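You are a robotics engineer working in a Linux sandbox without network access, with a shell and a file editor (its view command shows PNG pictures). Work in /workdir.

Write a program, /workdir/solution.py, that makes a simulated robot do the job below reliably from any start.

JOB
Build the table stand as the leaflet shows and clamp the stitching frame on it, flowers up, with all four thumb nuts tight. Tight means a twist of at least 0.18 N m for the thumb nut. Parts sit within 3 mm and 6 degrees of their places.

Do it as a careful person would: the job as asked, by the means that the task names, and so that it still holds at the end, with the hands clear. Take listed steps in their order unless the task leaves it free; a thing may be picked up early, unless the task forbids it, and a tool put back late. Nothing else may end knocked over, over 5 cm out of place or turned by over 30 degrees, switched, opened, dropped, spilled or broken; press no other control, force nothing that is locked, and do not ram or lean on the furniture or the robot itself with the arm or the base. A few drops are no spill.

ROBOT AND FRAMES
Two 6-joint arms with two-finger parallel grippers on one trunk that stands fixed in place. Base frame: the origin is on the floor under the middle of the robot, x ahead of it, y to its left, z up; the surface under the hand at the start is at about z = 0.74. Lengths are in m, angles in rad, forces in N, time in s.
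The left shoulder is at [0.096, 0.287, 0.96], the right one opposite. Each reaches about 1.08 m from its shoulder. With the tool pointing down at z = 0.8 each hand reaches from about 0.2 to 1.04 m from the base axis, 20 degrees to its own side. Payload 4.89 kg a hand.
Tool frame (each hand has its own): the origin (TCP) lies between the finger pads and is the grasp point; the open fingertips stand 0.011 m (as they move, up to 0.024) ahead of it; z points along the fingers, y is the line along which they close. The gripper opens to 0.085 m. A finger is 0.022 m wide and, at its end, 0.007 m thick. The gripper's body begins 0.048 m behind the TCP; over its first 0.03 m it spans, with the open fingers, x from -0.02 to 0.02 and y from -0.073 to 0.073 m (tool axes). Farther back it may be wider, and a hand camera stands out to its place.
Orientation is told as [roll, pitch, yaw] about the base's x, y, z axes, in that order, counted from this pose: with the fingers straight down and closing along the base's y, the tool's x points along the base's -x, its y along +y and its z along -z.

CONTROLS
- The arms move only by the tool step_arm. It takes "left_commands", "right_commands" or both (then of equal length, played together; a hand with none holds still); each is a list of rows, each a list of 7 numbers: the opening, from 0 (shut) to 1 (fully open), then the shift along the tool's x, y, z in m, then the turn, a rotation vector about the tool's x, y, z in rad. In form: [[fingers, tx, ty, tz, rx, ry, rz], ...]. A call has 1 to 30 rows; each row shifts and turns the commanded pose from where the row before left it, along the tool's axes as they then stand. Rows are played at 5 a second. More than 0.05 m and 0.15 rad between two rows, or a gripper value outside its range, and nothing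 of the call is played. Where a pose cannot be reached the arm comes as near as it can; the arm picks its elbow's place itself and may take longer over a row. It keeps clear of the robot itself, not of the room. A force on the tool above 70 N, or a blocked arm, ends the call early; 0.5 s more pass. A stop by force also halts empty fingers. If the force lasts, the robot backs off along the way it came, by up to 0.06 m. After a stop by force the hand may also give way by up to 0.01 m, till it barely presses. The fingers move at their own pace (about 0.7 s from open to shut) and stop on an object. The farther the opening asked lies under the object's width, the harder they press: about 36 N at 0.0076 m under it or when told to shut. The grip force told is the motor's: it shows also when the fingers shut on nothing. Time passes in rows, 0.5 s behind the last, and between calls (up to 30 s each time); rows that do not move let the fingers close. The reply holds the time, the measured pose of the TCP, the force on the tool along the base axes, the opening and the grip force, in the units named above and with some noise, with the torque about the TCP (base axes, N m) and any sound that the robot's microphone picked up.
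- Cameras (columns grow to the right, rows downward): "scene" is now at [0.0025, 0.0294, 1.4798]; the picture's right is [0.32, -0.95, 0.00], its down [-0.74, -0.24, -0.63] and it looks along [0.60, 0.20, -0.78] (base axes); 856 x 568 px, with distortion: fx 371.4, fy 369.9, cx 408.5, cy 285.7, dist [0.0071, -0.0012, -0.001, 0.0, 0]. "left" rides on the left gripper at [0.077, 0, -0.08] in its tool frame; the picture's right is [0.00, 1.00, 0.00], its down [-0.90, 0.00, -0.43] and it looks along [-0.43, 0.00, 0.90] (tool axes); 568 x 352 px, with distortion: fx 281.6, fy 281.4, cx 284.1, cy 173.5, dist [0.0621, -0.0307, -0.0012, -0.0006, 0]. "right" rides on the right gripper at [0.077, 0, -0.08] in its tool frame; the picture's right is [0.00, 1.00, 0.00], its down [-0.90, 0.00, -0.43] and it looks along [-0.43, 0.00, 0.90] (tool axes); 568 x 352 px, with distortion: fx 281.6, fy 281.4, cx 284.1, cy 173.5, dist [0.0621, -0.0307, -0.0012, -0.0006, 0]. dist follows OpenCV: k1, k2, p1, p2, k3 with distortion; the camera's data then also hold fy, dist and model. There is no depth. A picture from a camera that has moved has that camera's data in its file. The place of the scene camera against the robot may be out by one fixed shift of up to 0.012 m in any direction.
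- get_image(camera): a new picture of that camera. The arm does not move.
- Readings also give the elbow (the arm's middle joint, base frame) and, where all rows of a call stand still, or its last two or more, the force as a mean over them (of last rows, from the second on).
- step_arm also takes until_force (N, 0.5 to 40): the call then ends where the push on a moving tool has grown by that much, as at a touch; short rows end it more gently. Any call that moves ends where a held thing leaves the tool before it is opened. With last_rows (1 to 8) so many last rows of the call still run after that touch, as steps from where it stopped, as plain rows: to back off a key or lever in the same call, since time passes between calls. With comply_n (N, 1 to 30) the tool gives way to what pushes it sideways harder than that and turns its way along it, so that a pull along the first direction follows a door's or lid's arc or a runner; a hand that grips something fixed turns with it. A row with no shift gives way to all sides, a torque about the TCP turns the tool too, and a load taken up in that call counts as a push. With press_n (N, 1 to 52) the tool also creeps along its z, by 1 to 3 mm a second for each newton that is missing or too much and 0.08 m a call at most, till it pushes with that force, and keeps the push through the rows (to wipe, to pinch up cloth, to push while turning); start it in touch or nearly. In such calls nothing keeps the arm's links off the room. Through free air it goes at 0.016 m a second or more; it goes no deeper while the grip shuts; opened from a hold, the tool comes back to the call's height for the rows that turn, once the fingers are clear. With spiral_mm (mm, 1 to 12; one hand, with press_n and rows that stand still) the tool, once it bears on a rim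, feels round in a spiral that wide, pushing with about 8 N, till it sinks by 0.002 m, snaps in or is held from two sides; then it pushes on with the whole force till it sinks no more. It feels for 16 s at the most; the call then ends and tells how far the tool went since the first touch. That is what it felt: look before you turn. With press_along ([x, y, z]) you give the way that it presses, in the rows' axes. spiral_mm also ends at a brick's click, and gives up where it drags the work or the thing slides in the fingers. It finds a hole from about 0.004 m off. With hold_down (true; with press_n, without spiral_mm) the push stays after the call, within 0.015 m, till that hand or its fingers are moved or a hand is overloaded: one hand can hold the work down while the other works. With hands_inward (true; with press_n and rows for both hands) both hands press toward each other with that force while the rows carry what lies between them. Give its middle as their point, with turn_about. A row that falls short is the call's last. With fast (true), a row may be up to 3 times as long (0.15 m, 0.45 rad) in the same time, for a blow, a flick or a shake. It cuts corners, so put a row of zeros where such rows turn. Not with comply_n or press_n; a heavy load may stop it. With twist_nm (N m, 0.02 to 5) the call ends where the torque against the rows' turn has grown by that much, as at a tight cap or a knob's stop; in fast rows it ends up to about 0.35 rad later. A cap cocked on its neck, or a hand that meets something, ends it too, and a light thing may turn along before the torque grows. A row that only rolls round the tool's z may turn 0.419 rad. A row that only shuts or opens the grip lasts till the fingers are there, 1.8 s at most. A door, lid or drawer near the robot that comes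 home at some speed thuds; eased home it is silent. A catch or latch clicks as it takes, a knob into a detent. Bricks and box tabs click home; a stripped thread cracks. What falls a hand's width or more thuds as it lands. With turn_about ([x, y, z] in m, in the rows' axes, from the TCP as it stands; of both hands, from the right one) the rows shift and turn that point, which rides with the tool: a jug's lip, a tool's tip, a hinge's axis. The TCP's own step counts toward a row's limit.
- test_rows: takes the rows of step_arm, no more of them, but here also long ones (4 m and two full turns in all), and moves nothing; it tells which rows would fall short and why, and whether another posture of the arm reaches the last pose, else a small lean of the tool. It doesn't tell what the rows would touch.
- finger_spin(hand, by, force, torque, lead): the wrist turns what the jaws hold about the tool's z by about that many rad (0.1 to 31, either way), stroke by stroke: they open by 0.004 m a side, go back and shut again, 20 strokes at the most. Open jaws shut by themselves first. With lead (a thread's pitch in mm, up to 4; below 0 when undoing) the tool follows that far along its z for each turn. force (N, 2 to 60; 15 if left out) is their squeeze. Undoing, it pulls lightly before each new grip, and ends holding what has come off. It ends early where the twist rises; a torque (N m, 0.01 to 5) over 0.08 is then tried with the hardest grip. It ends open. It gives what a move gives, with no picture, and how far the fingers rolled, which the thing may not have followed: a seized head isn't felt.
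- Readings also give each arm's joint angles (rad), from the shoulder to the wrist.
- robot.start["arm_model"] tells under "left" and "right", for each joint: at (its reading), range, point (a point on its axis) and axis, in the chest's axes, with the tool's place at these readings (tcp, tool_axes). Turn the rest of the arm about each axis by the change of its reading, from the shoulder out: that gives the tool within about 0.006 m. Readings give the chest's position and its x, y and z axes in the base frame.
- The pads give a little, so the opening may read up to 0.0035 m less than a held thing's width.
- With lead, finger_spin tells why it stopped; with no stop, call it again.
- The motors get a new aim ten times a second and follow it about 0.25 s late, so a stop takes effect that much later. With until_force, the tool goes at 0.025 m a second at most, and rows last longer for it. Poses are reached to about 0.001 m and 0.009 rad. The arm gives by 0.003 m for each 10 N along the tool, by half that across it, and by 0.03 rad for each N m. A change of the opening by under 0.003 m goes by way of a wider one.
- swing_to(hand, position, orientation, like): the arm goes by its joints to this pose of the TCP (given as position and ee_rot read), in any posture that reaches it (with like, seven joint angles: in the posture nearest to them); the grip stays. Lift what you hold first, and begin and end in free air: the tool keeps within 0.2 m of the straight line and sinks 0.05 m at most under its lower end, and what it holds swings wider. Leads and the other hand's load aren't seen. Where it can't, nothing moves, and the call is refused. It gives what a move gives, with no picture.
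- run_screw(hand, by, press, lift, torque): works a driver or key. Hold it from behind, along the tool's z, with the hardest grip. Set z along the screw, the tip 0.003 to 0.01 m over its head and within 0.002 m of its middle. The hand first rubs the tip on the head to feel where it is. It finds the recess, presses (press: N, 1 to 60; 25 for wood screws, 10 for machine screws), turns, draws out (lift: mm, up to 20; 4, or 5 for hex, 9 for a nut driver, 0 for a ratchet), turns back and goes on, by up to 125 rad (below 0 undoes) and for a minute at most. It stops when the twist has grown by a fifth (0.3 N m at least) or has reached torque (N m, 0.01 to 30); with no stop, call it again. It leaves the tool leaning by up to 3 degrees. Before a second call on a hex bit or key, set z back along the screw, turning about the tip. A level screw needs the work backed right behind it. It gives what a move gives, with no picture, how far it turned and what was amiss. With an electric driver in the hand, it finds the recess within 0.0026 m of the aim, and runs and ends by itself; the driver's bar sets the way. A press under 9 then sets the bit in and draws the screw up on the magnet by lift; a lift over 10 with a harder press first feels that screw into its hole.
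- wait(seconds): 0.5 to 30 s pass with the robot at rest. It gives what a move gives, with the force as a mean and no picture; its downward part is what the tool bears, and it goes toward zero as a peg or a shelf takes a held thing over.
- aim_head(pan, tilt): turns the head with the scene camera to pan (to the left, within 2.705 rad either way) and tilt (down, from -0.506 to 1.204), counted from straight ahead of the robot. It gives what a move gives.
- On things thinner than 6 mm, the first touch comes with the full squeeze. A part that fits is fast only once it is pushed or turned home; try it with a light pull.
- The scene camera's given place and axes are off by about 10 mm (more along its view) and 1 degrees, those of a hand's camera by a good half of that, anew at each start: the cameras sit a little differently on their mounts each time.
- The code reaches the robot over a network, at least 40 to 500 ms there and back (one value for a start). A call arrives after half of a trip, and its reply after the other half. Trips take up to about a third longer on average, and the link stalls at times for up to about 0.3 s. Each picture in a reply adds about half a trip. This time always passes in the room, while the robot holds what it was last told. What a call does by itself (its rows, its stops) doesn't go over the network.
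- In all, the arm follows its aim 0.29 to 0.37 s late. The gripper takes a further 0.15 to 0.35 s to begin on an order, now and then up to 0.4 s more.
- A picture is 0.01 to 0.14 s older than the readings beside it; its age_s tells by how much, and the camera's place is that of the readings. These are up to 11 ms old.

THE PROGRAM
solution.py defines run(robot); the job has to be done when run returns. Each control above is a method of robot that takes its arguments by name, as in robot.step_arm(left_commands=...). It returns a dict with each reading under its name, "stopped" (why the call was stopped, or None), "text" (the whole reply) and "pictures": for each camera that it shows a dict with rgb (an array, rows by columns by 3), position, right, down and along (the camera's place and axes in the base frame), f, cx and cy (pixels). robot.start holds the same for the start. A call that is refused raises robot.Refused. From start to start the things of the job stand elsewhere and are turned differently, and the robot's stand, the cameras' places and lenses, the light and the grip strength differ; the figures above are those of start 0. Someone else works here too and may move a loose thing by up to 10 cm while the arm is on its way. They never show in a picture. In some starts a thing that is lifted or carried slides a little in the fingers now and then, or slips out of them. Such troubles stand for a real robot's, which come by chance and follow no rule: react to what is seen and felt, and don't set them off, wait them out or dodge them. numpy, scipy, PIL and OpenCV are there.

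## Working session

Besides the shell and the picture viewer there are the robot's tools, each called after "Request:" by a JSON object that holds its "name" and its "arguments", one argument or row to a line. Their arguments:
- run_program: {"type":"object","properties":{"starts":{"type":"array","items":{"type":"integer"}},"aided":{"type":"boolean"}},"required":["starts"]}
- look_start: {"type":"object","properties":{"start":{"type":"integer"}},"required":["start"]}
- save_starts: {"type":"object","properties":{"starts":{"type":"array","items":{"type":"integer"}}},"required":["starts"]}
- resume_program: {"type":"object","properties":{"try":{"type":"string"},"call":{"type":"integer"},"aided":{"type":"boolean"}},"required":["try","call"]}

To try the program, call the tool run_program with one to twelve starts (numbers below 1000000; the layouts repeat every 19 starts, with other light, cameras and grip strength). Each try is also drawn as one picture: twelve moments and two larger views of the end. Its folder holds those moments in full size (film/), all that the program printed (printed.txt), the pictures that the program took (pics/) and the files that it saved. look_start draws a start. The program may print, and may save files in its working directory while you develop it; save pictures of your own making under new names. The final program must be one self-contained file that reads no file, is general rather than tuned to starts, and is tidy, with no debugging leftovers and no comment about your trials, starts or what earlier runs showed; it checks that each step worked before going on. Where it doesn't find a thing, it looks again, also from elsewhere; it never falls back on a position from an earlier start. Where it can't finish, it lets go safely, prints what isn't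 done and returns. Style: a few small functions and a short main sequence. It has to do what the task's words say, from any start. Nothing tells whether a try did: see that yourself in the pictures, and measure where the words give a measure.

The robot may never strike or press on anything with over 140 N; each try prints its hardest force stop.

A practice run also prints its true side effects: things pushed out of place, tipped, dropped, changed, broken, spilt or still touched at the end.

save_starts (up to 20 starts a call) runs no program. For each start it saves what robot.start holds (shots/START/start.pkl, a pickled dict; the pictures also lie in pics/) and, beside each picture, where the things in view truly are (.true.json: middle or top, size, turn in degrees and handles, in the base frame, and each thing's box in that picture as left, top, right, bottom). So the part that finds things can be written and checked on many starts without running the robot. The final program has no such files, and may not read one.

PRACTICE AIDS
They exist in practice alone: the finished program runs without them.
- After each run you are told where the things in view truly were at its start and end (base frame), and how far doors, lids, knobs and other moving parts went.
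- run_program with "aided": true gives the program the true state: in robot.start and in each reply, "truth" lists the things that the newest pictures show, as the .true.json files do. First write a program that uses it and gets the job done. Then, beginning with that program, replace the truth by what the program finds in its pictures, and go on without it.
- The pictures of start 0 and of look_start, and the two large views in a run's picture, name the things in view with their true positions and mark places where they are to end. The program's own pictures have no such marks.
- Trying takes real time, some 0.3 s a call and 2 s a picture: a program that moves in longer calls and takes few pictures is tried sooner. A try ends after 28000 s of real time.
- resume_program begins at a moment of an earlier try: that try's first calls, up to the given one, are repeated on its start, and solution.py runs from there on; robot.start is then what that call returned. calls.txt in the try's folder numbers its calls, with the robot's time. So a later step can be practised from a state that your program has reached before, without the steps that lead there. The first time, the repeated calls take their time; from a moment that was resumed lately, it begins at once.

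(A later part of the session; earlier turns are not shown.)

```bash
cd /workdir && cat src/a_geometry.py src/b_shapes.py src/a_log.py
```

```text
import collections
import contextlib
import functools
import itertools

import cv2
import numpy as np
from scipy.spatial.transform import Rotation

inv, norm = np.linalg.inv, np.linalg.norm
UP = np.array([0.0, 0.0, 1.0])
TABLE = 0.74


# ---------------------------------------------------------------- poses

def pose(place=(0, 0, 0), turn=(0, 0, 0)):
    """4 x 4 matrix of a place (m) and a rotation vector (rad)."""
    T = np.eye(4)
    T[:3, :3], T[:3, 3] = Rotation.from_rotvec(turn).as_matrix(), place
    return T


def mm(x=0, y=0, z=0, yaw=0):
    """Pose from millimetres and degrees about z."""
    return pose(np.array([x, y, z]) / 1000, UP * np.radians(yaw))


def turn_of(T):
    return Rotation.from_matrix(T[:3, :3]).as_rotvec()


def carry(T, points):
    """Points carried by one pose or by a stack of poses."""
    return points @ np.swapaxes(T[..., :3, :3], -1, -2) + T[..., None, :3, 3]


def shifted(T, by):
    T = T.copy()
    T[..., :3, 3] += by
    return T


def unit(v):
    return v / (norm(v, axis=-1, keepdims=True) + 1e-12)


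def wrap(angle):
    return (angle + np.pi) % (2 * np.pi) - np.pi


def cross(a, b):
    return a[..., [1, 2, 0]] * b[..., [2, 0, 1]] - a[..., [2, 0, 1]] * b[..., [1, 2, 0]]


def level(heading):
    return np.cos(np.subtract.outer(heading, (0, np.pi / 2, 0))) * (1, 1, 0)


def lean_of(T):
    """How far the z axis is from plumb."""
    return np.arccos(np.minimum(abs(T[..., 2, 2]), 1))


def is_close(A, B):
    return norm((A - B)[:3, 3]) < 0.05 and norm(turn_of(inv(A) @ B)) < 0.15


def best(entries):
    """Of tuples that begin with a score, the one with the highest."""
    return max(entries, key=lambda entry: entry[0])


DOWN = pose(turn=(0, np.pi, 0))


# ---------------------------------------------------------------- shapes

def rect(width, depth):
    return np.array([[-1, -1], [1, -1], [1, 1], [-1, 1]]) * (width / 2, depth / 2)


def disc(diameter, sides=20):
    a = np.arange(sides) * 2 * np.pi / sides
    return np.c_[np.cos(a), np.sin(a)] * diameter / 2


def solid(colour, outline, *rings, at=(0, 0)):
    """A convex outline (mm) drawn through heights, each given as z or as (z, scale)."""
    rings = [ring if isinstance(ring, tuple) else (ring, 1) for ring in rings]
    return colour, np.array([np.c_[outline * s + at, np.full(len(outline), z)] for z, s in rings]) / 1000


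def mark(outline, z, at=(0, 0)):
    """The rim of a hole in a top face."""
    return solid(None, outline, z, at=at)[1][0]


class Shape:
    """Convex solids and marks, with points along their edges and inside them."""

    def __init__(self, solids, marks=(), step=0.002, below=np.inf):
        self.solids, self.marks = solids, marks
        self.colours = np.array([colour for colour, _ in solids])
        planes, edges, inner = [], [], []
        for k, (colour, V) in enumerate(solids):
            W = np.roll(V, -1, 1)
            side = unit(np.cross((W - V)[:-1], V[1:] - V[:-1]))
            cap = np.tile(unit(np.cross(V[0, 1] - V[0, 0], V[0, 2] - V[0, 1])), (1, V.shape[1], 1))
            faces = np.concatenate([-cap, side, cap])
            flat = np.concatenate([faces, -(faces * np.concatenate([V[:1], V])).sum(2, keepdims=True)], 2)
            planes.append(np.r_[flat[0, :1], flat[1:-1].reshape(-1, 4), flat[-1, :1]])
            for edge in ((V, W, faces[:-1], faces[1:]), (V[:-1], V[1:], np.roll(side, 1, 1), side)):
                edge = np.concatenate(edge, 2).reshape(-1, 12)
                edges += [np.c_[edge, np.full(len(edge), k)]] * (colour not in ('flower', 'hole', 'table'))
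            ring = V[len(V) // 2:][0, ::max(1, V.shape[1] // 4)]
            inner.append(np.concatenate([ring + (V.mean((0, 1)) - ring) * s for s in (0.3, 0.7)]))
        edges += [np.c_[V, np.roll(V, -1, 0), np.tile([*UP, *UP, -1], (len(V), 1))] for V in marks]
        self.planes, self.first = np.concatenate(planes), np.cumsum([0] + [len(p) for p in planes[:-1]])
        self.inner = np.concatenate(inner)
        self.corners = np.concatenate([V.reshape(-1, 3) for _, V in solids])
        self.middle = (self.corners.min(0) + self.corners.max(0)) / 2
        self.radius = norm(self.corners - self.middle, axis=1).max()
        self.sample(np.concatenate(edges), step, below)

    def sample(self, edges, step, below):
        lengths = norm(edges[:, 3:6] - edges[:, :3], axis=1)
        counts = np.maximum(1, np.round(lengths / np.where(edges[:, 12] < 0, min(step, 0.003), step))).astype(int)
        share = np.concatenate([(np.arange(n) + 0.5) / n for n in counts])[:, None]
        edges = np.repeat(edges, counts, 0)
        points = edges[:, :3] * (1 - share) + edges[:, 3:6] * share
        own = edges[:, 12:] == np.arange(len(self.solids))
        bare = ((np.where(own, 1, self.gaps(points)).min(1) > 3e-4) | (edges[:, 12] < 0)) & (points[:, 2] < below)
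        self.points, edges = points[bare], edges[bare]
        self.tangents, self.faces = unit(edges[:, 3:6] - edges[:, :3]), edges[:, 6:12].reshape(-1, 2, 3)
        self.sharp = (self.faces.prod(1).sum(1) < 0.6) | (edges[:, 12] < 0)
        self.skin = np.r_[self.corners, self.points[::max(1, round(0.006 / step))]]

    def gaps(self, points):
        """How far each point lies outside each solid, at least."""
        return np.maximum.reduceat(points @ self.planes[:, :3].T + self.planes[:, 3], self.first, 1)

    def entries(self, eye, points):
        """The share of the way from the eye to each point at which each solid is met, else inf."""
        slope = (points - eye) @ self.planes[:, :3].T
        share = -(self.planes[:, :3] @ eye + self.planes[:, 3] + 1e-4) / np.where(slope == 0, 1e-12, slope)
        enter = np.maximum.reduceat(np.where(slope < 0, share, 0), self.first, 1)
        leave = np.minimum.reduceat(np.where(slope < 0, 1, np.minimum(share, 1)), self.first, 1)
        return np.where(enter < leave, enter, np.inf)

    def edges_from(self, eye):
        """Indices of the edge points that show as lines from there."""
        facing = np.einsum('nk,nfk->nf', eye - self.points, self.faces) > 0
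        i = np.flatnonzero(np.where(self.sharp, facing.any(1), facing.sum(1) == 1))
        return i[self.entries(eye, self.points[i]).min(1) > 1]

    def colours_from(self, eye):
        """The colour that covers each inner point from there."""
        return self.colours[self.entries(eye, self.inner).argmin(1)]


def joined(members, step=0.006):
    """One shape from (shape, pose) pairs."""
    return Shape([(colour, carry(T, V)) for shape, T in members for colour, V in shape.solids],
                 [carry(T, V) for shape, T in members for V in shape.marks], step)


BOTH = (-1, 1)
POSTS = [(115 * x, 97 * y) for y in BOTH for x in BOTH]
LEG_HOLES = (-99.75, -33.25, 33.25, 99.75)
ROUND = ('pincushion', 'thumb nut')
LEAFLET_STEP = solid('table', rect(419, 12), 0, 0.3, at=(0, -141))
SHAPES = {
    'board': Shape([solid('wood', rect(290, 290), 0, 22)],
                   [mark(rect(16.5, 16.5), 22, at) for at in POSTS] +
                   [mark(rect(10.4, 10.4), 22, (0, 122)), mark(rect(82, 44), 22, (-40, -112)),
                    mark(disc(10.8, 12), 22, (55, -112))], 0.008),
    'dish': Shape([solid('teal', rect(77, 39), 0, 2.5)] +
                  [solid('teal', rect(77, 2.4), 1.5, 23.8, at=(0, 19.6 * y)) for y in BOTH] +
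                  [solid('teal', rect(2.4, 39), 1.5, 23.8, at=(38.4 * x, 0)) for x in BOTH], (), 0.003),
    'pincushion': Shape([solid('wood', disc(9.6, 10), 0, 15), solid('wood', disc(40), 15, 29),
                         solid('red', disc(39.8), 29, 32, (36.3, 0.91), (41.3, 0.72), (43.2, 0.45), (44.3, 0.15))], (), 0.003),
    'leg': Shape([solid('wood', rect(16, 16), 0, 15), solid('wood', rect(23.5, 23.5), 15, 104.6),
                  solid('any', disc(5.9, 12), 104.6, 147)], (), 0.003),
    'side bar': Shape([solid('wood', rect(38.8, 38), 0, 16, at=(0, 95.1 * y)) for y in BOTH] +
                      [solid('wood', rect(31.2, 152.2), 0, 12, at=(-3.8, 0)), solid('wood', rect(7.6, 151.8), 0, 19.4, at=(15.6, 0))],
                      [mark(disc(7.7, 12), 16, (-4.5, 97 * y)) for y in BOTH], 0.004),
    'frame': Shape([solid('wood', rect(259.4, 16), 0, 14, at=(0, 66.9 * y)) for y in BOTH] +
                   [solid('wood', rect(15.6, 117.8), 0, 14, at=(121.9 * x, 0)) for x in BOTH] +
                   [solid('white', rect(228.2, 117.8), 0, 3), solid('flower', rect(34, 34), 2, 3.5, at=(-76, -18))], (), 0.006),
    'toe clamp': Shape([solid('wood', rect(23.8, 32), 0, 20, at=(0, 7)), solid('wood', rect(23.8, 14), 10.7, 20, at=(0, -16)),
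                        solid('hole', rect(4, 4), 19.4, 20.4, at=(0, 11))], [mark(disc(7.6, 12), 20, (0, 11))]),
    'thumb nut': Shape([solid('brass', disc(14, 12), 0, 6), solid('brass', disc(25.8), 6, 14.8, (16, 0.91)),
                        solid('hole', rect(3, 3), 15.4, 16.4)], [mark(disc(6.6, 12), 16)]),
    'chart post': Shape([solid('wood', rect(10, 10), 0, 15), solid('wood', rect(15.6, 15.6), 15, 140),
                         solid('wood', rect(101.8, 14), 140, 157)], [mark(rect(92, 2.8), 157)], 0.004),
    'card': Shape([solid('any', rect(89.8, 2.1), 0, 65)], (), 0.003),
    'leg rack': Shape([solid('wood', rect(255.6, 55.6), 0, 20.3)], [mark(rect(18.2, 18.2), 20.3, (x, 0)) for x in LEG_HOLES], 0.005),
    'post rack': Shape([solid('wood', rect(256, 51.8), 0, 20)], [mark(rect(12, 12), 20, (-65.25, 0))], 0.005),
    'holder': Shape([solid('wood', rect(56, 44), 0, 20)], [mark(disc(11.7, 12), 20)], 0.003),
    'leaflet': Shape([solid('white', rect(419, 186) - (0, 40), 0, (266, (1, 0.01))), LEAFLET_STEP], (), 0.008),
}
TIPS = {kind: Shape(SHAPES[kind].solids, (), 0.001, z) for kind, z in (('leg', 0.02), ('chart post', 0.02), ('pincushion', 0.014))}
LEAFLET_FOOT = Shape([solid('white', rect(419, 24), 0, 1, at=(0, -121)), LEAFLET_STEP], (), 0.008)
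# What stands on the next table and at this one's far end, from this table's right edge.
SURROUNDINGS = Shape([solid('any', rect(2000, 500), 0, z, at=(0, y)) for y, z in ((-340, 115), (1240, 70))], (), 0.1)
RACKS = {'leg rack': [('leg', mm(x, 0, 5)) for x in LEG_HOLES],
         'post rack': [('chart post', mm(-65.25, 0, 5)), ('card', mm(69.75, 0, 8))]}


def fingertip(width):
    """How far the fingertips stand ahead of the TCP, in metres."""
    return np.sqrt(0.0575 ** 2 - (width / 2 - 0.0055) ** 2) - 0.033


@functools.lru_cache(None)
def gripper(width_mm):
    """The fingers, the body and the camera, in the tool frame."""
    tip, half = 1000 * fingertip(width_mm / 1000), width_mm / 2
    slices = [(-160, 76, 30, 38), (-92, 76, 0, 42), (-88, 40, 0, 72), (-68, 40, 0, 72),
              (tip - 51, 30, half, half + 32), (tip - 38, 24, half, half + 18), (tip - 20, 22, half, half + 12),
              (tip, 22, half, half + 8)]
    solids = [solid('any', disc(115, 14), -160, -83), solid('any', rect(40, 70), -88, -48),
              solid('any', rect(36, 32), -108, -76, at=(84, 0)), solid('any', rect(40, 32), -130, -77, at=(55, 0))]
    for y in BOTH:
        rings = [np.c_[rect(wide, outer - inner) + (0, y * (outer + inner) / 2), np.full(4, z)] / 1000
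                 for z, wide, inner, outer in slices[1:]]
        solids += [('any', np.array(pair)) for pair in zip(rings, rings[1:])]
    return Shape(solids, (), 0.012)


class Thing:
    """Something in the room: where it is believed to be, and what it rides on."""

    def __init__(self, kind, T, shape=None, on=None):
        self.kind, self.shape, self.on = kind, shape or SHAPES[kind], on
        self.move_to(T)

    def move_to(self, T):
        self.T, self.middle = T, T[:3, :3] @ self.shape.middle + T[:3, 3]
        self.skin = carry(T, self.shape.skin)
        self.low, self.high = self.skin.min(0), self.skin.max(0)

    def own(self, points):
        """Points in the thing's own frame."""
        return (points - self.T[:3, 3]) @ self.T[:3, :3]

    def gaps(self, points):
        return self.shape.gaps(self.own(points)).min(1)

    def hides(self, eye, points):
        rays = unit(points - eye)
        near = norm(np.cross(rays, self.middle - eye), axis=1) < self.shape.radius
        if near.any():
            near[near] = self.shape.entries(self.own(eye), self.own(points[near] - 0.002 * rays[near])).min(1) <= 1
        return near

    def overlaps(self, other):
        return self.is_near(other, 0) and (other.gaps(carry(self.T, self.shape.inner)) < 0.0015).mean() > 0.15

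    def gap_to(self, other, enough=0.03):
        """About how far the two lie apart, up to `enough`; below zero where they overlap."""
        return other.gap_from(self.skin, self.gap_from(other.skin, enough)) if self.is_near(other, enough) else enough

    def is_near(self, other, gap):
        return max(*(self.low - other.high), *(other.low - self.high)) < gap

    def gap_from(self, points, enough):
        points = points[((points > self.low - enough) & (points < self.high + enough)).all(1)]
        return min(self.gaps(points).min(), enough) if len(points) else enough
import os, pickle, time  # dev
np.set_printoptions(precision=2, suppress=True, linewidth=200)  # dev
LOG, CALLS, STOP_AT, RESUME = [], [0, 0], None, None  # dev
def log(*a, level=1):  # dev
    if LOG: print(*a, file=LOG[0], flush=True)  # dev
def pp(T, n=1): return np.r_[T[:3, 3] * 1000, np.degrees(Rotation.from_matrix(T[:3, :3]).as_euler('xyz'))].round(n).tolist()  # dev
def tail(r): return [l for l in r['text'].split('\n') if not l.startswith(('left_', 'right_', 'chest', 'head', 'time_s'))]  # dev
class Counting:  # dev
    def __init__(s, robot): s.r, s.start, s.Refused = robot, robot.start, robot.Refused  # dev
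    def __getattr__(s, name):  # dev
        def call(**k):  # dev
            r = getattr(s.r, name)(**k); CALLS[0] += 1  # dev
            if r.get('time_s', 0) > DEV.get('cap', 2600): raise RuntimeError('cap')  # dev
            if name != 'get_image' and (odd := [l for l in tail(r) if l.strip() and not l.startswith(('stopped', 'fingers rolled', 'strokes', 'hardest press', 'stops so')) and 'joints allow' not in l and 'went since' not in l]): log('   TEXT', name, odd)  # dev
            return r  # dev
        return call  # dev
def dev_start(robot):  # dev
    DEV.update(DEV.get(int(os.getcwd().split('start')[-1].split('_')[0]) if 'start' in os.getcwd() else -1, {}))  # dev
    LOG.append(open('log.txt', 'w')); os.makedirs('st', exist_ok=True); CALLS.append(time.time())  # dev
    if RESUME: robot.start = {**pickle.load(open(os.path.dirname(RESUME) + '/start.pkl', 'rb')), 'now': robot.start}  # dev
    pickle.dump({k: v for k, v in robot.start.items() if k != 'now'}, open('st/start.pkl', 'wb'))  # dev
    return Counting(robot)  # dev
def dev_save(b, tag):  # dev
    log('==== call', CALLS[0], 'cpu', round(time.process_time()), 'real', round(time.time() - CALLS[2]))  # dev
    pickle.dump(TRACE, open('st/trace.pkl', 'wb'))  # dev
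    pickle.dump(([(t.T, t.on and b.all.index(t.on), t in b.lost) for t in b.all], b.spots, [(a.aim, a.opening, a.parked, a.camera.fix, a.camera.tints) for a in b.arms], CALLS[0], b.arm.surroundings and b.arm.surroundings[0].T), open('st/%04d.pkl' % CALLS[0], 'wb'))  # dev
def dev_restore(b, path=None):  # dev
    if not (path or RESUME): return False  # dev
    things, b.spots, arms, CALLS[0], *edge = pickle.load(open(path or RESUME, 'rb')); b.lost = []  # dev
    for t, (T, on, lost, *seats) in zip(b.all, things): t.move_to(T); t.on = None if on is None else b.all[on]; b.lost += [t] * lost  # dev
    for a, s in zip(b.arms, arms):  # dev
        a.aim, a.opening, a.parked, a.camera.fix, a.camera.tints = s; a.surroundings = [Thing('s', T, SURROUNDINGS) for T in edge if len(T)]  # dev
        if 'left_position' in a.robot.start.get('now', {}): a.note(a.robot.start['now'])  # dev
    return True  # dev
TRACE, DEV = [], {}  # dev
def dev_offset(T): return shifted(T, DEV.get('offset', 0) / 1000 * level(np.random.rand() * 7))  # dev
def dev_drop(b, seat):  # dev
    if DEV.get('drop', {}).get(b.held.kind) and (f := DEV['drop'][b.held.kind].pop(0)) >= 0:  # dev
        a = b.arm; end = shifted(b.board.T @ seat @ inv(a.load.T), UP * (PARTS[b.held.kind].depth / 1000 + .06))  # dev
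        def part(*targets):  # dev
            poses = [a.aim]  # dev
            for t in targets: poses += a.between(poses[-1], t)  # dev
            k = int(len(poses) * f); poses = (poses + poses[-1:] * 5)[1:k + 5][:30]; rows = []  # dev
            for i, T in enumerate(poses): step, a.aim = inv(a.aim) @ T, T; rows.append(np.round([(a.gripped + .008) / .085 * (i >= k), *step[:3, 3], *turn_of(step)], 7).tolist())  # dev
            a.call('step_arm', **{a.side + '_commands': rows})  # dev
        a.move = part  # dev
        try: b.go(end)  # dev
        finally: del a.move  # dev
        DEV['last'] = b.held; log('DROP', b.held.kind, pp(a.tool)); a.grip(0); raise Setback('dev drop')  # dev
def dev_truth(b):  # dev
    for t in b.arm.robot.get_image(camera='scene').get('truth', []):  # dev
        if (d := min((norm(k.middle - t['centre']) for k in b.known() if k.kind.split()[-1] in t['name']), default=1)) > .005: log('TRUTH', round(d * 1000), t)  # dev
def dev_fake(b):  # dev
    if b.held.kind in DEV.get('fake', {}): x, y, a = DEV['fake'].pop(b.held.kind); b.shift(b.board, b.board.T @ mm(x, y, 0, a)); log('FAKE')  # dev
def dev_step(arm, rows, tag='', **k):  # dev
    r = arm.robot.step_arm(**{arm.side + '_commands': rows}, **k); yaw = arm.reply[arm.side + '_ee_rot'][2]; arm.note(r)  # dev
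    if tag: log('TW', tag, 'dyaw %.3f' % wrap(yaw - r[arm.side + '_ee_rot'][2]), 'M', arm.torque[2], 'F', arm.force, 'g', r[arm.side + '_finger_force'], 'w', arm.width, (r['stopped'] or '')[:50])  # dev
def dev_roll(g, a, n): return [[g / .085, 0, 0, 0, 0, 0, a]] * n  # dev
def dev_twist(arm, T):  # dev
    if not DEV.get('twist'): return  # dev
    arm.move(T @ pose(turn=UP * (arm.posture(T)[1] - 1))); o = arm.opening; dev_step(arm, dev_roll(0, 0, 1))  # dev
    for tw in (.15, .18, .21, .24, .27, .3, .34, .38):  # dev
        dev_step(arm, dev_roll(0, 0, 5)); m = arm.torque[2]; dev_step(arm, dev_roll(0, .02, 22), 'probe %.2f from %.2f' % (tw, m), twist_nm=tw)  # dev
        if not arm.stopped: break  # dev
    dev_step(arm, dev_roll(o, 0, 1)); arm.take_up()  # dev
def dev_end(b):  # dev
    for place in STEPS[6][1] * DEV.get('retorque', 0): tighten(b, b.mounted('thumb nut', place), place)  # dev
def dev_trace(a, poses, options): TRACE.append((a.side, a.time, np.array(poses), options, a.tool, a.force, a.stopped))  # dev
FITS = []  # dev
def dev_fit(a, b, others): FITS.append((CALLS[1], a.kind, a.T, b, b, [(o.kind, o.T) for o in others])); LOG and pickle.dump(FITS, open('st/fits.pkl', 'wb'))  # dev
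def dev_view(view, side):  # dev
    if LOG: CALLS[1] += 1; log('      pic', CALLS[1], 'call', CALLS[0]); pickle.dump(({**view.picture, 'side': side}, view.width), open('st/p%03d.pkl' % CALLS[1], 'wb'))  # dev
def dev_lay(b):  # dev
    for kind, rests in DEV.get('lay', []):  # dev
      try:  # dev
        part = min((t for t in b.known() if t.kind == kind), key=lambda t: abs(t.middle[0] - .55)); z = b.board.T[2, 3]  # dev
        for rest in rests:  # dev
            P = Planner(b.arms, b.known(part)); ms = []  # dev
            for spot in sorted(b.spots, key=lambda s: norm(s - part.middle[:2])):  # dev
                stops = [Thing(kind, pose((*spot, 0), UP * y) @ resting(kind, rest, z)) for y in np.arange(12) * np.pi / 6]; stops = [alike(kind, s.T) for s in stops if all(s.gap_to(t, .06) > .04 for t in P.things)]  # dev
                for s in stops:  # dev
                    if m := P.move(kind, part.T, s) or P.move(kind, part.T, s, True):  # dev
                        nxt = rests[rests.index(rest) + 1:]  # dev
                        if not nxt or any(P.move(kind, m.goal, np.concatenate([alike(kind, pose((*spot, 0), UP * y) @ resting(kind, nxt[0], z)) for y in np.arange(12) * np.pi / 6]), c) for c in (False, True)): ms = [m]; break  # dev
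                if ms: break  # dev
            if not ms: log('LAY none', kind, rest); break  # dev
            m = ms[0]; log('LAY', kind, rest, m.arm.side, pp(inv(m.hold)), pp(m.goal)); pick(b, part, m); set_down(b, m.goal); is_seen_sitting(b, part, [m.arm.look()])  # dev
        b.lose(part); b.look_again(); dev_truth(b); dev_save(b, '')  # dev
        def right():  # dev
            for _ in range(4):  # dev
                others = [t for t in b.known() if t.kind == kind and lean_of(t.T) < .1 and t.T[2, 2] > 0]  # dev
                part = next((t for t in b.known() if t.kind == kind and t not in others), None)  # dev
                if part is None: log('RIGHT done', [t.kind for t in b.lost]); dev_truth(b); return  # dev
                P = Planner(b.arms, b.known(part)); goals = alike(kind, b.board.T @ dict(STEPS)[kind][0])  # dev
                m = P.relay(part, goals, b.spots, z, False) or P.relay(part, goals, b.spots, z, True)  # dev
                if not m: log('RIGHT none'); return  # dev
                log('RIGHT', kind, round(m.cost, 2), m.arm.side, pp(part.T), pp(inv(m.hold)), pp(m.goal)); pick(b, part, m); set_down(b, m.goal)  # dev
                if not is_seen_sitting(b, part, [m.arm.look()]): b.lose(part); b.look_again()  # dev
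        if kind in ('thumb nut', 'toe clamp'): keep_trying(right, lambda: recover(b), 4)  # dev
      except Setback as e: log('LAY failed', e); recover(b)  # dev
def dev_go_on(b, act, kind):  # dev
    try: act()  # dev
    except Setback as e:  # dev
        log('FAILED', kind, e); print('FAILED', kind, e)  # dev
        if kind in ('leg', 'side bar', 'frame', 'toe clamp'): raise  # dev
        recover(b)  # dev
        for t in [t for t in b.all if t in b.lost and t.kind == kind]: b.all.remove(t); b.lost.remove(t)  # dev
    DEV['last'] = None  # dev
def dev_again(b, kind, place):  # dev
    for off in DEV.get('again', {}).get(kind, []):  # dev
        for t in b.arm.robot.get_image(camera='scene').get('truth', []):  # dev
            if kind in t['name']: log('TRUE', t['centre'], t['tilt'], t.get('foot_top_z'))  # dev
        if off is None: return  # dev
        DEV['offset'] = off; log('AGAIN', off); b.mounted(kind, place).on = None; keep_trying(lambda: mount(b, kind, place), lambda: recover(b), 3)  # dev
```

```bash
cd /workdir && cat src/c_vision.py
```

```text
# ---------------------------------------------------------------- seeing

COLOURS = ['clear', 'wood', 'brass', 'white', 'teal', 'red', 'table']
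BIT = {colour: 1 << k for k, colour in enumerate(COLOURS)} | {'any': 1, 'hole': 1, 'flower': 32}
MOUNT = pose((0.077, 0, -0.08), (0, np.radians(-25.5), 0)) @ mm(yaw=90)


def tint_of(rgb):
    return np.log((rgb[..., ::2] + 4) / (rgb[..., 1:2] + 4))


def camera_pose(picture):
    axes = np.array([picture['right'], picture['down'], picture['along']]).T
    return pose(picture['position'], Rotation.from_matrix(axes).as_rotvec())


class Camera:
    """A hand camera: its lens, the correction found for its mount, and the table's tint in it."""

    def __init__(self, picture):
        self.fix, self.tints = np.eye(4), []
        self.K = np.array([[picture['f'], 0, picture['cx']], [0, picture['fy'], picture['cy']], [0, 0, 1]])
        self.size = picture['rgb'].shape[1::-1]
        self.unbend = cv2.initUndistortRectifyMap(self.K, np.array(picture['dist'], float), None, self.K, self.size, cv2.CV_32FC2)[0]
        self.inside = ((self.unbend > 3) & (self.unbend < np.subtract(self.size, 4))).all(2)

    def clear_of_hand(self, width, load):
        pixels = np.stack(np.meshgrid(*(np.arange(1.5, n, 4) for n in self.size), 1), -1)
        mount = MOUNT @ self.fix
        rays = carry(mount, pixels.reshape(-1, 3) @ inv(self.K).T)
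        hidden = gripper(round(width * 1000)).entries(mount[:3, 3], rays)[:, 4:].min(1) < 1
        if load:
            hidden |= load.hides(mount[:3, 3], rays)
        hidden = cv2.dilate(hidden.reshape(pixels.shape[:2]).astype(np.uint8), np.ones((3, 3)))
        return self.inside & (cv2.resize(hidden, self.size, interpolation=cv2.INTER_NEAREST) == 0)

    def learn_tint(self, view):
        """The table is the greenest of the large surfaces."""
        pixels = view.image[::4, ::4].reshape(-1, 3)
        tint = tint_of(pixels[pixels[:, 1] > 60])
        self.tints.append(np.median(tint[tint[:, 0] <= np.percentile(tint[:, 0], 15)], 0))


class View:
    """One picture of a hand camera. The fingers are masked out, and so is the load if it is given."""

    def __init__(self, picture, camera, width, load=None):
        self.camera, self.width, self.load, self.told = camera, width, load, camera_pose(picture)
        self.tool = self.told @ inv(MOUNT)
        self.picture = picture  # dev
        image = cv2.remap(picture['rgb'].astype(np.float32), camera.unbend, None, cv2.INTER_CUBIC, borderMode=cv2.BORDER_REPLICATE)
        self.image = np.maximum(cv2.GaussianBlur(image, (0, 0), 0.6), 0)

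    @property
    def T(self):
        return self.told @ self.camera.fix

    def labels(self):
        """One bit a pixel for each of COLOURS."""
        red, blue = np.moveaxis(tint_of(self.image) - np.median(self.camera.tints, 0).astype(np.float32), -1, 0)
        glare = self.image[..., :2].max(2) > 240
        kinds = [True, (red > 0.13) & (red < 0.85) & (blue < 0.1) | glare, (blue < -0.3) & (red < 0.6) & (red > -0.05) | glare,
                 (red > -0.03) & (red < 0.3) & (blue > 0.02) | glare, red < -0.15, red > 0.65, (abs(red) < 0.1) & (abs(blue) < 0.16)]
        return sum(np.uint8(1 << k) * kind for k, kind in enumerate(kinds)) * self.camera.clear_of_hand(self.width, self.load)

    def project(self, points):
        T = self.T
        local = (points - T[:3, 3]) @ (T[:3, :3] @ self.camera.K.T)
        return (local[:, :2] / np.maximum(local[:, 2:], 1e-3)).astype(np.float32)

    def labels_at(self, points, others=()):
        """The labels where these points show; 0 where they are hidden or outside the picture."""
        if not len(points):
            return np.zeros(0, np.uint8)
        labels = cv2.remap(self.labels, self.project(points)[None], None, cv2.INTER_NEAREST)[0]
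        eye = self.T[:3, 3]
        for other in others:
            labels[other.hides(eye, points)] = 0
        return labels

    def in_the_way(self, thing, others):
        """Those of the other things that may hide some of this one."""
        others = [other for other in others if other is not thing]
        rays = np.array([t.middle - self.T[:3, 3] for t in [thing, *others]])
        size = np.arcsin(np.minimum(np.array([t.shape.radius for t in [thing, *others]]) / norm(rays, axis=1), 1))
        apart = np.arccos(np.clip(unit(rays) @ unit(rays[0]), -1, 1))
        return list(itertools.compress(others, (apart < size + size[0])[1:]))

    def shown(self, thing, others):
        """Indices of the thing's edge points that should show in this picture."""
        i = thing.shape.edges_from(thing.own(self.T[:3, 3]))
        return i[self.labels_at(carry(thing.T, thing.shape.points[i]), self.in_the_way(thing, others)) > 0]

    def outlines(self, things):
        """A mask with the top bit set along the edges of these things."""
        mask = np.zeros_like(self.labels)
        for thing in things:
            i = self.shown(thing, things)
            points, half = thing.shape.points[i], 0.003 * thing.shape.tangents[i]
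            ends = np.stack([self.project(carry(thing.T, points + side * half)) for side in BOTH], 1)
            cv2.polylines(mask, list(np.round(ends).astype(np.int32)), False, 128, 4)
        return mask

    def match(self, thing, i, reach):
        """For these edge points: place, pixels per metre across the edge, offset and strength of the nearest edge."""
        points, along = carry(thing.T, thing.shape.points[i]), thing.shape.tangents[i] @ thing.T[:3, :3].T
        across = unit(np.cross(points - self.T[:3, 3], along))
        pixels = self.project(points)
        step, run = self.project(points + across * 1e-3) - pixels, unit(self.project(points + along * 1e-3) - pixels)
        normal = run[:, ::-1] * np.float32([1, -1])
        offsets = np.arange(-reach - 1, reach + 1.1, 0.5, dtype=np.float32)
        line = pixels[:, None] + offsets[:, None] * normal[:, None]
        a, b, c = (cv2.remap(self.image, line + k * run[:, None], None, cv2.INTER_LINEAR, borderMode=cv2.BORDER_REPLICATE)
                   for k in (-1, 0, 1))
        profile = (a + b + c) / 3
        slope = norm(profile[:, 2:] - profile[:, :-2], axis=2)
        before, here, after, offsets = slope[:, :-2], slope[:, 1:-1], slope[:, 2:], offsets[2:-2]
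        peak = (here >= after) & (here > before) & (here > norm(a - c, axis=2)[:, 2:-2])
        k = np.arange(len(i)), np.argmax(peak * np.sqrt(here) * np.exp(-(offsets / reach) ** 2), 1)
        offset = offsets[k[1]] + 0.25 * (before[k] - after[k]) / np.minimum(before[k] - 2 * here[k] + after[k], -1e-6)
        scale = 1e3 * (step * normal).sum(1, keepdims=True)
        return points, across * scale, np.where(peak[k], offset, 0), peak[k] * np.clip((here[k] - 2) / 10, 0, 1)

    def colours_agree(self, thing, others):
        """For each inner point of the thing that shows, whether it has its colour; holes have to be dark, flowers count more."""
        points, wanted = carry(thing.T, thing.shape.inner), thing.shape.colours_from(thing.own(self.T[:3, 3]))
        labels = self.labels_at(points, [o for o in self.in_the_way(thing, others) if o.gaps(points).min() > 0])
        agree, holes = labels & [BIT[colour] for colour in wanted] > 0, wanted == 'hole'
        if holes.any() and not holes.all():
            light = cv2.remap(self.image, self.project(points)[None], None, cv2.INTER_LINEAR)[0].sum(1)
            agree[holes] = light[holes] < 0.85 * np.median(light[~holes])
        return np.repeat(agree, (labels > 0) * np.where(wanted == 'flower', 4, 1))


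FLAT = (0.02, 0.02, 0, 0, 0, 0.3)
FREE = (0.02, 0.02, 0.004, 0.1, 0.1, 0.3)
LEANING = (0.02, 0.02, 0.01, 0.15, 0.15, 0.3)
LIKELY, SURE = 0.45, 0.68


def fit(thing, views, spread=FLAT, others=(), reaches=(6, 4, 3, 2, 2), frame=None, camera=None):
    """Move the thing till its edges lie on those in the pictures; `spread` says how freely along and about
    the axes of `frame`. With a camera, its correction is found too."""
    frame = pose(thing.middle) if frame is None else frame
    spread = np.r_[spread, np.repeat([0.01, 0.02], 3) * (camera is not None)]
    start, fix, x = inv(frame) @ thing.T, camera and camera.fix, np.zeros(12)
    for n, reach in enumerate(reaches):
        if n % 3 == 0:
            shown = [(view, i) for view in views if len(i := view.shown(thing, others))]
        if not shown:
            break
        rows = []
        for view, i in shown:
            points, across, offset, strength = view.match(thing, i, reach)
            levers = [np.c_[across @ T[:3, :3], np.cross(points - T[:3, 3], across) @ T[:3, :3]] for T in (frame, view.T)]
            rows.append(np.c_[levers[0], -levers[1], offset, strength])
        rows = np.concatenate(rows)
        J, offset, step = rows[:, :12] * spread, rows[:, 12], np.zeros(12)
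        for width in (1.0, 0.6, 0.4, 0.3, 0.25):
            weight = rows[:, 13] / (1 + ((offset - J @ step) / (reach * width)) ** 2)
            step = np.linalg.solve(J.T @ (weight[:, None] * J) + np.eye(12), J.T @ (weight * offset) - x)
        x += step
        thing.move_to(frame @ pose(*np.split((x * spread)[:6], 2)) @ start)
        if camera:
            camera.fix = fix @ pose(*np.split((x * spread)[6:], 2))
    return thing


def likeness(thing, views, others=()):
    """From 0 to 1, how well the pictures show the thing there: its edges, weighed by its colours."""
    edges, colours = [], []
    for view in views:
        i = view.shown(thing, others)
        if len(i):
            _, _, offset, strength = view.match(thing, i, 2)
            edges += list(np.minimum(2 * strength, 1) * np.exp(-(offset / 1.5) ** 2))
            colours += list(view.colours_agree(thing, others))
    return float(sum(edges) / (len(edges) + 6) * (0.2 + 0.8 * (sum(colours) + 0.5) / (len(colours) + 1)))


def best_fit(thing, starts, views, spread, others=(), frame=None, reaches=(10, 6, 4, 3, 2, 2)):
    """The likeness and the pose of the best of the fits from these starting poses."""
    fits = [fit(Thing(thing.kind, T, thing.shape), views, spread, others, reaches, frame) for T in starts]
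    return best((likeness(seen, views, others), seen.T) for seen in fits)


def best_views(thing, views, others, count=5):
    """The nearest of the pictures that show much of the thing."""
    points = carry(thing.T, thing.shape.skin[::max(1, len(thing.shape.skin) // 30)]) + 0.002 * UP
    worth = [(view.labels_at(points, view.in_the_way(thing, others)) > 0).mean() / norm(view.T[:3, 3] - thing.middle)
             for view in views]
    return [views[k] for k in np.argsort(worth)[::-1][:count] if worth[k] > 0.25 * max(worth)]


class Mosaic:
    """Pictures laid over each other on level planes, to look for a shape at every place and turn.
    Where the things that are known are given, their edges are left out, and so are faint ones like the wood's grain."""
    CELL, WAYS = 0.002, 8

    def __init__(self, views, low, high, known=()):
        self.views, self.low, self.faint, self.planes = views, np.array(low), 300 if known else 60, {}
        self.labels = {view: view.labels | view.outlines(known) for view in views}
        self.size = np.ceil((high - self.low) / self.CELL).astype(int)

    def flatten(self, view, z):
        """The window of cells that a picture shows on a plane, and there its edge directions and labels."""
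        T, K = view.T, view.camera.K
        rays = np.c_[rect(*view.camera.size) + K[:2, 2], np.ones(4)] @ (T[:3, :3] @ inv(K)).T
        ends = np.clip(rays[:, :2] / np.maximum(-rays[:, 2:], 1e-3), -1.1, 1.1) * (T[2, 3] - z) + T[:2, 3]
        low, high = np.clip((np.array([ends.min(0), ends.max(0)]) - self.low) / self.CELL, 0, self.size).astype(int)
        if (high - low).min() < 3:
            return np.s_[:0, :0], 0, 0
        cells = np.c_[[0, self.CELL, 0], [self.CELL, 0, 0], [*self.low + low * self.CELL, z] - T[:3, 3]]
        rgb, labels = (cv2.warpPerspective(image, K @ T[:3, :3].T @ cells, (high - low)[::-1], flags=how | cv2.WARP_INVERSE_MAP)
                       for image, how in ((view.image, cv2.INTER_LINEAR), (self.labels[view], cv2.INTER_NEAREST)))
        gx, gy = (cv2.Sobel(rgb, -1, *d, scale=1 / 8) for d in ((0, 1), (1, 0)))
        xx, yy, xy = (product @ np.ones(3, np.float32) for product in (gx * gx, gy * gy, gx * gy))
        edges = np.array([xx - yy, 2 * xy]) / (xx + yy + self.faint) * ((labels > 0) & (labels < 128))
        return np.s_[low[0]:high[0], low[1]:high[1]], edges, labels

    def plane(self, z):
        """Maps (0 to 255) of edges in each direction and of each colour at this height."""
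        if z not in self.planes:
            turns, votes = np.zeros((2, *self.size), np.float32), np.zeros((len(COLOURS), *self.size), np.uint8)
            for view in self.views:
                window, edges, labels = self.flatten(view, z)
                turns[:, *window] += edges
                for k in range(len(COLOURS)):
                    votes[k][window] += (labels >> k) & 1
            share = 255 / (votes[0] + np.float32(0.3))
            ways, blunt = np.arange(self.WAYS, dtype=np.float32) * 2 * np.pi / self.WAYS, 0.3 * np.hypot(*turns)
            edges = [np.maximum(0, turns[0] * np.cos(a) + turns[1] * np.sin(a) - blunt) / 0.7 for a in ways]
            self.planes[z] = {name: (share * m).astype(np.uint8) for name, m in [*enumerate(edges), *zip(COLOURS, votes)]}
        return self.planes[z]

    def right_edge(self):
        """The y at which the table ends."""
        return self.low[1] + self.CELL * np.argmax((self.plane(TABLE)['table'] > 80).sum(0) > 50)

    def bare_spots(self):
        """The middles of the widest bare places of the table."""
        room, spots = cv2.distanceTransform((self.plane(TABLE)['table'] > 80).astype(np.uint8), cv2.DIST_L2, 5) * self.CELL, []
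        while room.max() > 0.03:
            peak = np.unravel_index(room.argmax(), room.shape)
            spots.append(self.low + np.multiply(peak, self.CELL))
            cv2.circle(room, (int(peak[1]), int(peak[0])), 45, 0, -1)
        return spots

    def can_lie(self, thing, others):
        """Whether the thing is clear of the others, and borne by one of them or by this table rather than the next one."""
        low, high = np.maximum((np.array([thing.low[:2] - 0.04, thing.high[:2] + 0.04]) - self.low) / self.CELL, 0).astype(int)
        table = self.plane(TABLE)['table'][low[0]:high[0], low[1]:high[1]] > 80
        under = thing.skin[thing.skin[:, 2] < thing.low[2] + 0.012] - 0.006 * UP
        borne = thing.low[2] < TABLE + 0.012 and table.sum() > 50 or any(other.gap_from(under, 0.01) < 0.003 for other in others)
        return borne and thing.low[2] > TABLE - 0.008 and not any(thing.overlaps(other) for other in others)

    def guesses(self, shape, rest, others=(), turns=2 * np.pi, slack=0):
        """Poses of the shape, resting as given and clear of the other things, the likeliest first."""
        above = Thing('', rest, shape).own(rest[:3, 3] + (1e-4, 2e-4, 50))
        i = shape.edges_from(above)
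        i, colours = i[np.unique(np.linspace(0, len(i) - 1, 90).astype(int))], shape.colours_from(above)
        inner = np.isin(colours, COLOURS)
        points, along = carry(rest, np.r_[shape.points[i], shape.inner[inner]]), shape.tangents[i] @ rest[:3, :3].T
        heights, reach = np.round(points[:, 2] / 0.006) * 0.006, norm(points[:, :2], axis=1).max()
        stride = 1 + (reach > 0.06)
        cell, best = stride * self.CELL, np.zeros(self.size // stride, np.float32)
        pad, turn = int(reach / cell) + 2, np.zeros_like(best)

        @functools.lru_cache(None)
        def layer(z, name):
            grown = cv2.dilate(self.plane(z)[name], np.ones((2 * (stride + slack) - 1,) * 2))
            return np.pad(grown[::stride, ::stride], pad).astype(np.uint16)

        def mean(cells, heights, names):
            total = np.zeros(best.shape, np.uint16)
            for (x, y), z, name in zip(cells, heights, names):
                total += layer(z, name)[x:x + best.shape[0], y:y + best.shape[1]]
            return total * np.float32(1 / 255 / max(len(names), 1))

        for yaw in np.arange(0, turns, 1.5 * cell / reach):
            cells = np.round(carry(pose(turn=UP * yaw), points)[:, :2] / cell).astype(int) + pad
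            ways = np.round((np.arctan2(along[:, 1], along[:, 0]) + yaw + np.pi / 2) * self.WAYS / np.pi).astype(int) % self.WAYS
            score = mean(cells, heights, ways)
            for colour in set(colours[inner]):
                k = len(i) + np.flatnonzero(colours[inner] == colour)
                score *= 0.1 + np.minimum(1.6 * mean(cells[k], heights[k], [colour] * len(k)), 1)
            turn[score > best] = yaw
            best = np.maximum(best, score)
        peaks = np.argwhere((best == cv2.dilate(best, np.ones((7, 7)))) & (best > 0.03))
        peaks = peaks[np.argsort(-best[*peaks.T])[:300]]
        things = (Thing('', pose((*self.low + peak * cell, 0), UP * turn[*peak]) @ rest, shape) for peak in peaks)
        return (thing.T for thing in things if self.can_lie(thing, others))

    def search(self, model, outline, rests, others, count, least, leaning=False):
        """Fits of the model to the pictures, with their likeness, till `count` good ones are among them.
        The outline of an upturned dish fits an upright one too, so it counts for less."""
        spins = [model.kind in ROUND and lean_of(rest) < 0.1 for rest in rests]
        guesses = [self.guesses(outline, rest, others, 1e-3 if spin else 2 * np.pi) for rest, spin in zip(rests, spins)]
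        spread, reaches = LEANING if leaning else FLAT, (12, 8, 6, 4, 3, 2)[1 if leaning else 3 * (outline is model.shape):]
        found = []
        for rank in range(2 + 250 // len(rests) if leaning else count + 2 + (count + 8) // len(rests)):
            for T, spin in zip((next(guess, None) for guess in guesses), spins):
                if T is not None:
                    middle = pose(Thing('', T, outline).middle)
                    views = best_views(Thing('', T, model.shape), self.views, others, 5 - leaning)
                    for half_turn in (0, np.pi)[:2 - spin]:
                        thing = Thing(model.kind, middle @ pose(turn=UP * half_turn) @ inv(middle) @ T, model.shape)
                        fit(thing, views, spread, others, reaches)
                        doubt = 0.06 * leaning + 0.2 * (thing.kind == 'dish' and thing.T[2, 2] < -0.5)
                        if not leaning or self.can_lie(thing, others):
                            found.append((likeness(thing, views, others) / (1 + doubt), thing))
            if rank > count - 2 * leaning and len(distinct(found, min(least + 0.12, SURE))) >= count:
                break
        log('  search', model.kind, len(rests), rank, [(round(s, 2), pp(t.T, 0)) for s, t in distinct(found, 0.3)[:count + 1]])
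        return found


def distinct(found, least):
    """Of fits with their likeness, the good ones that do not overlap a better one, the best first."""
    kept = []
    for score, thing in sorted(found, key=lambda pair: -pair[0]):
        if score > least and not any(thing.overlaps(other) for _, other in kept):
            kept.append((score, thing))
    return kept
```

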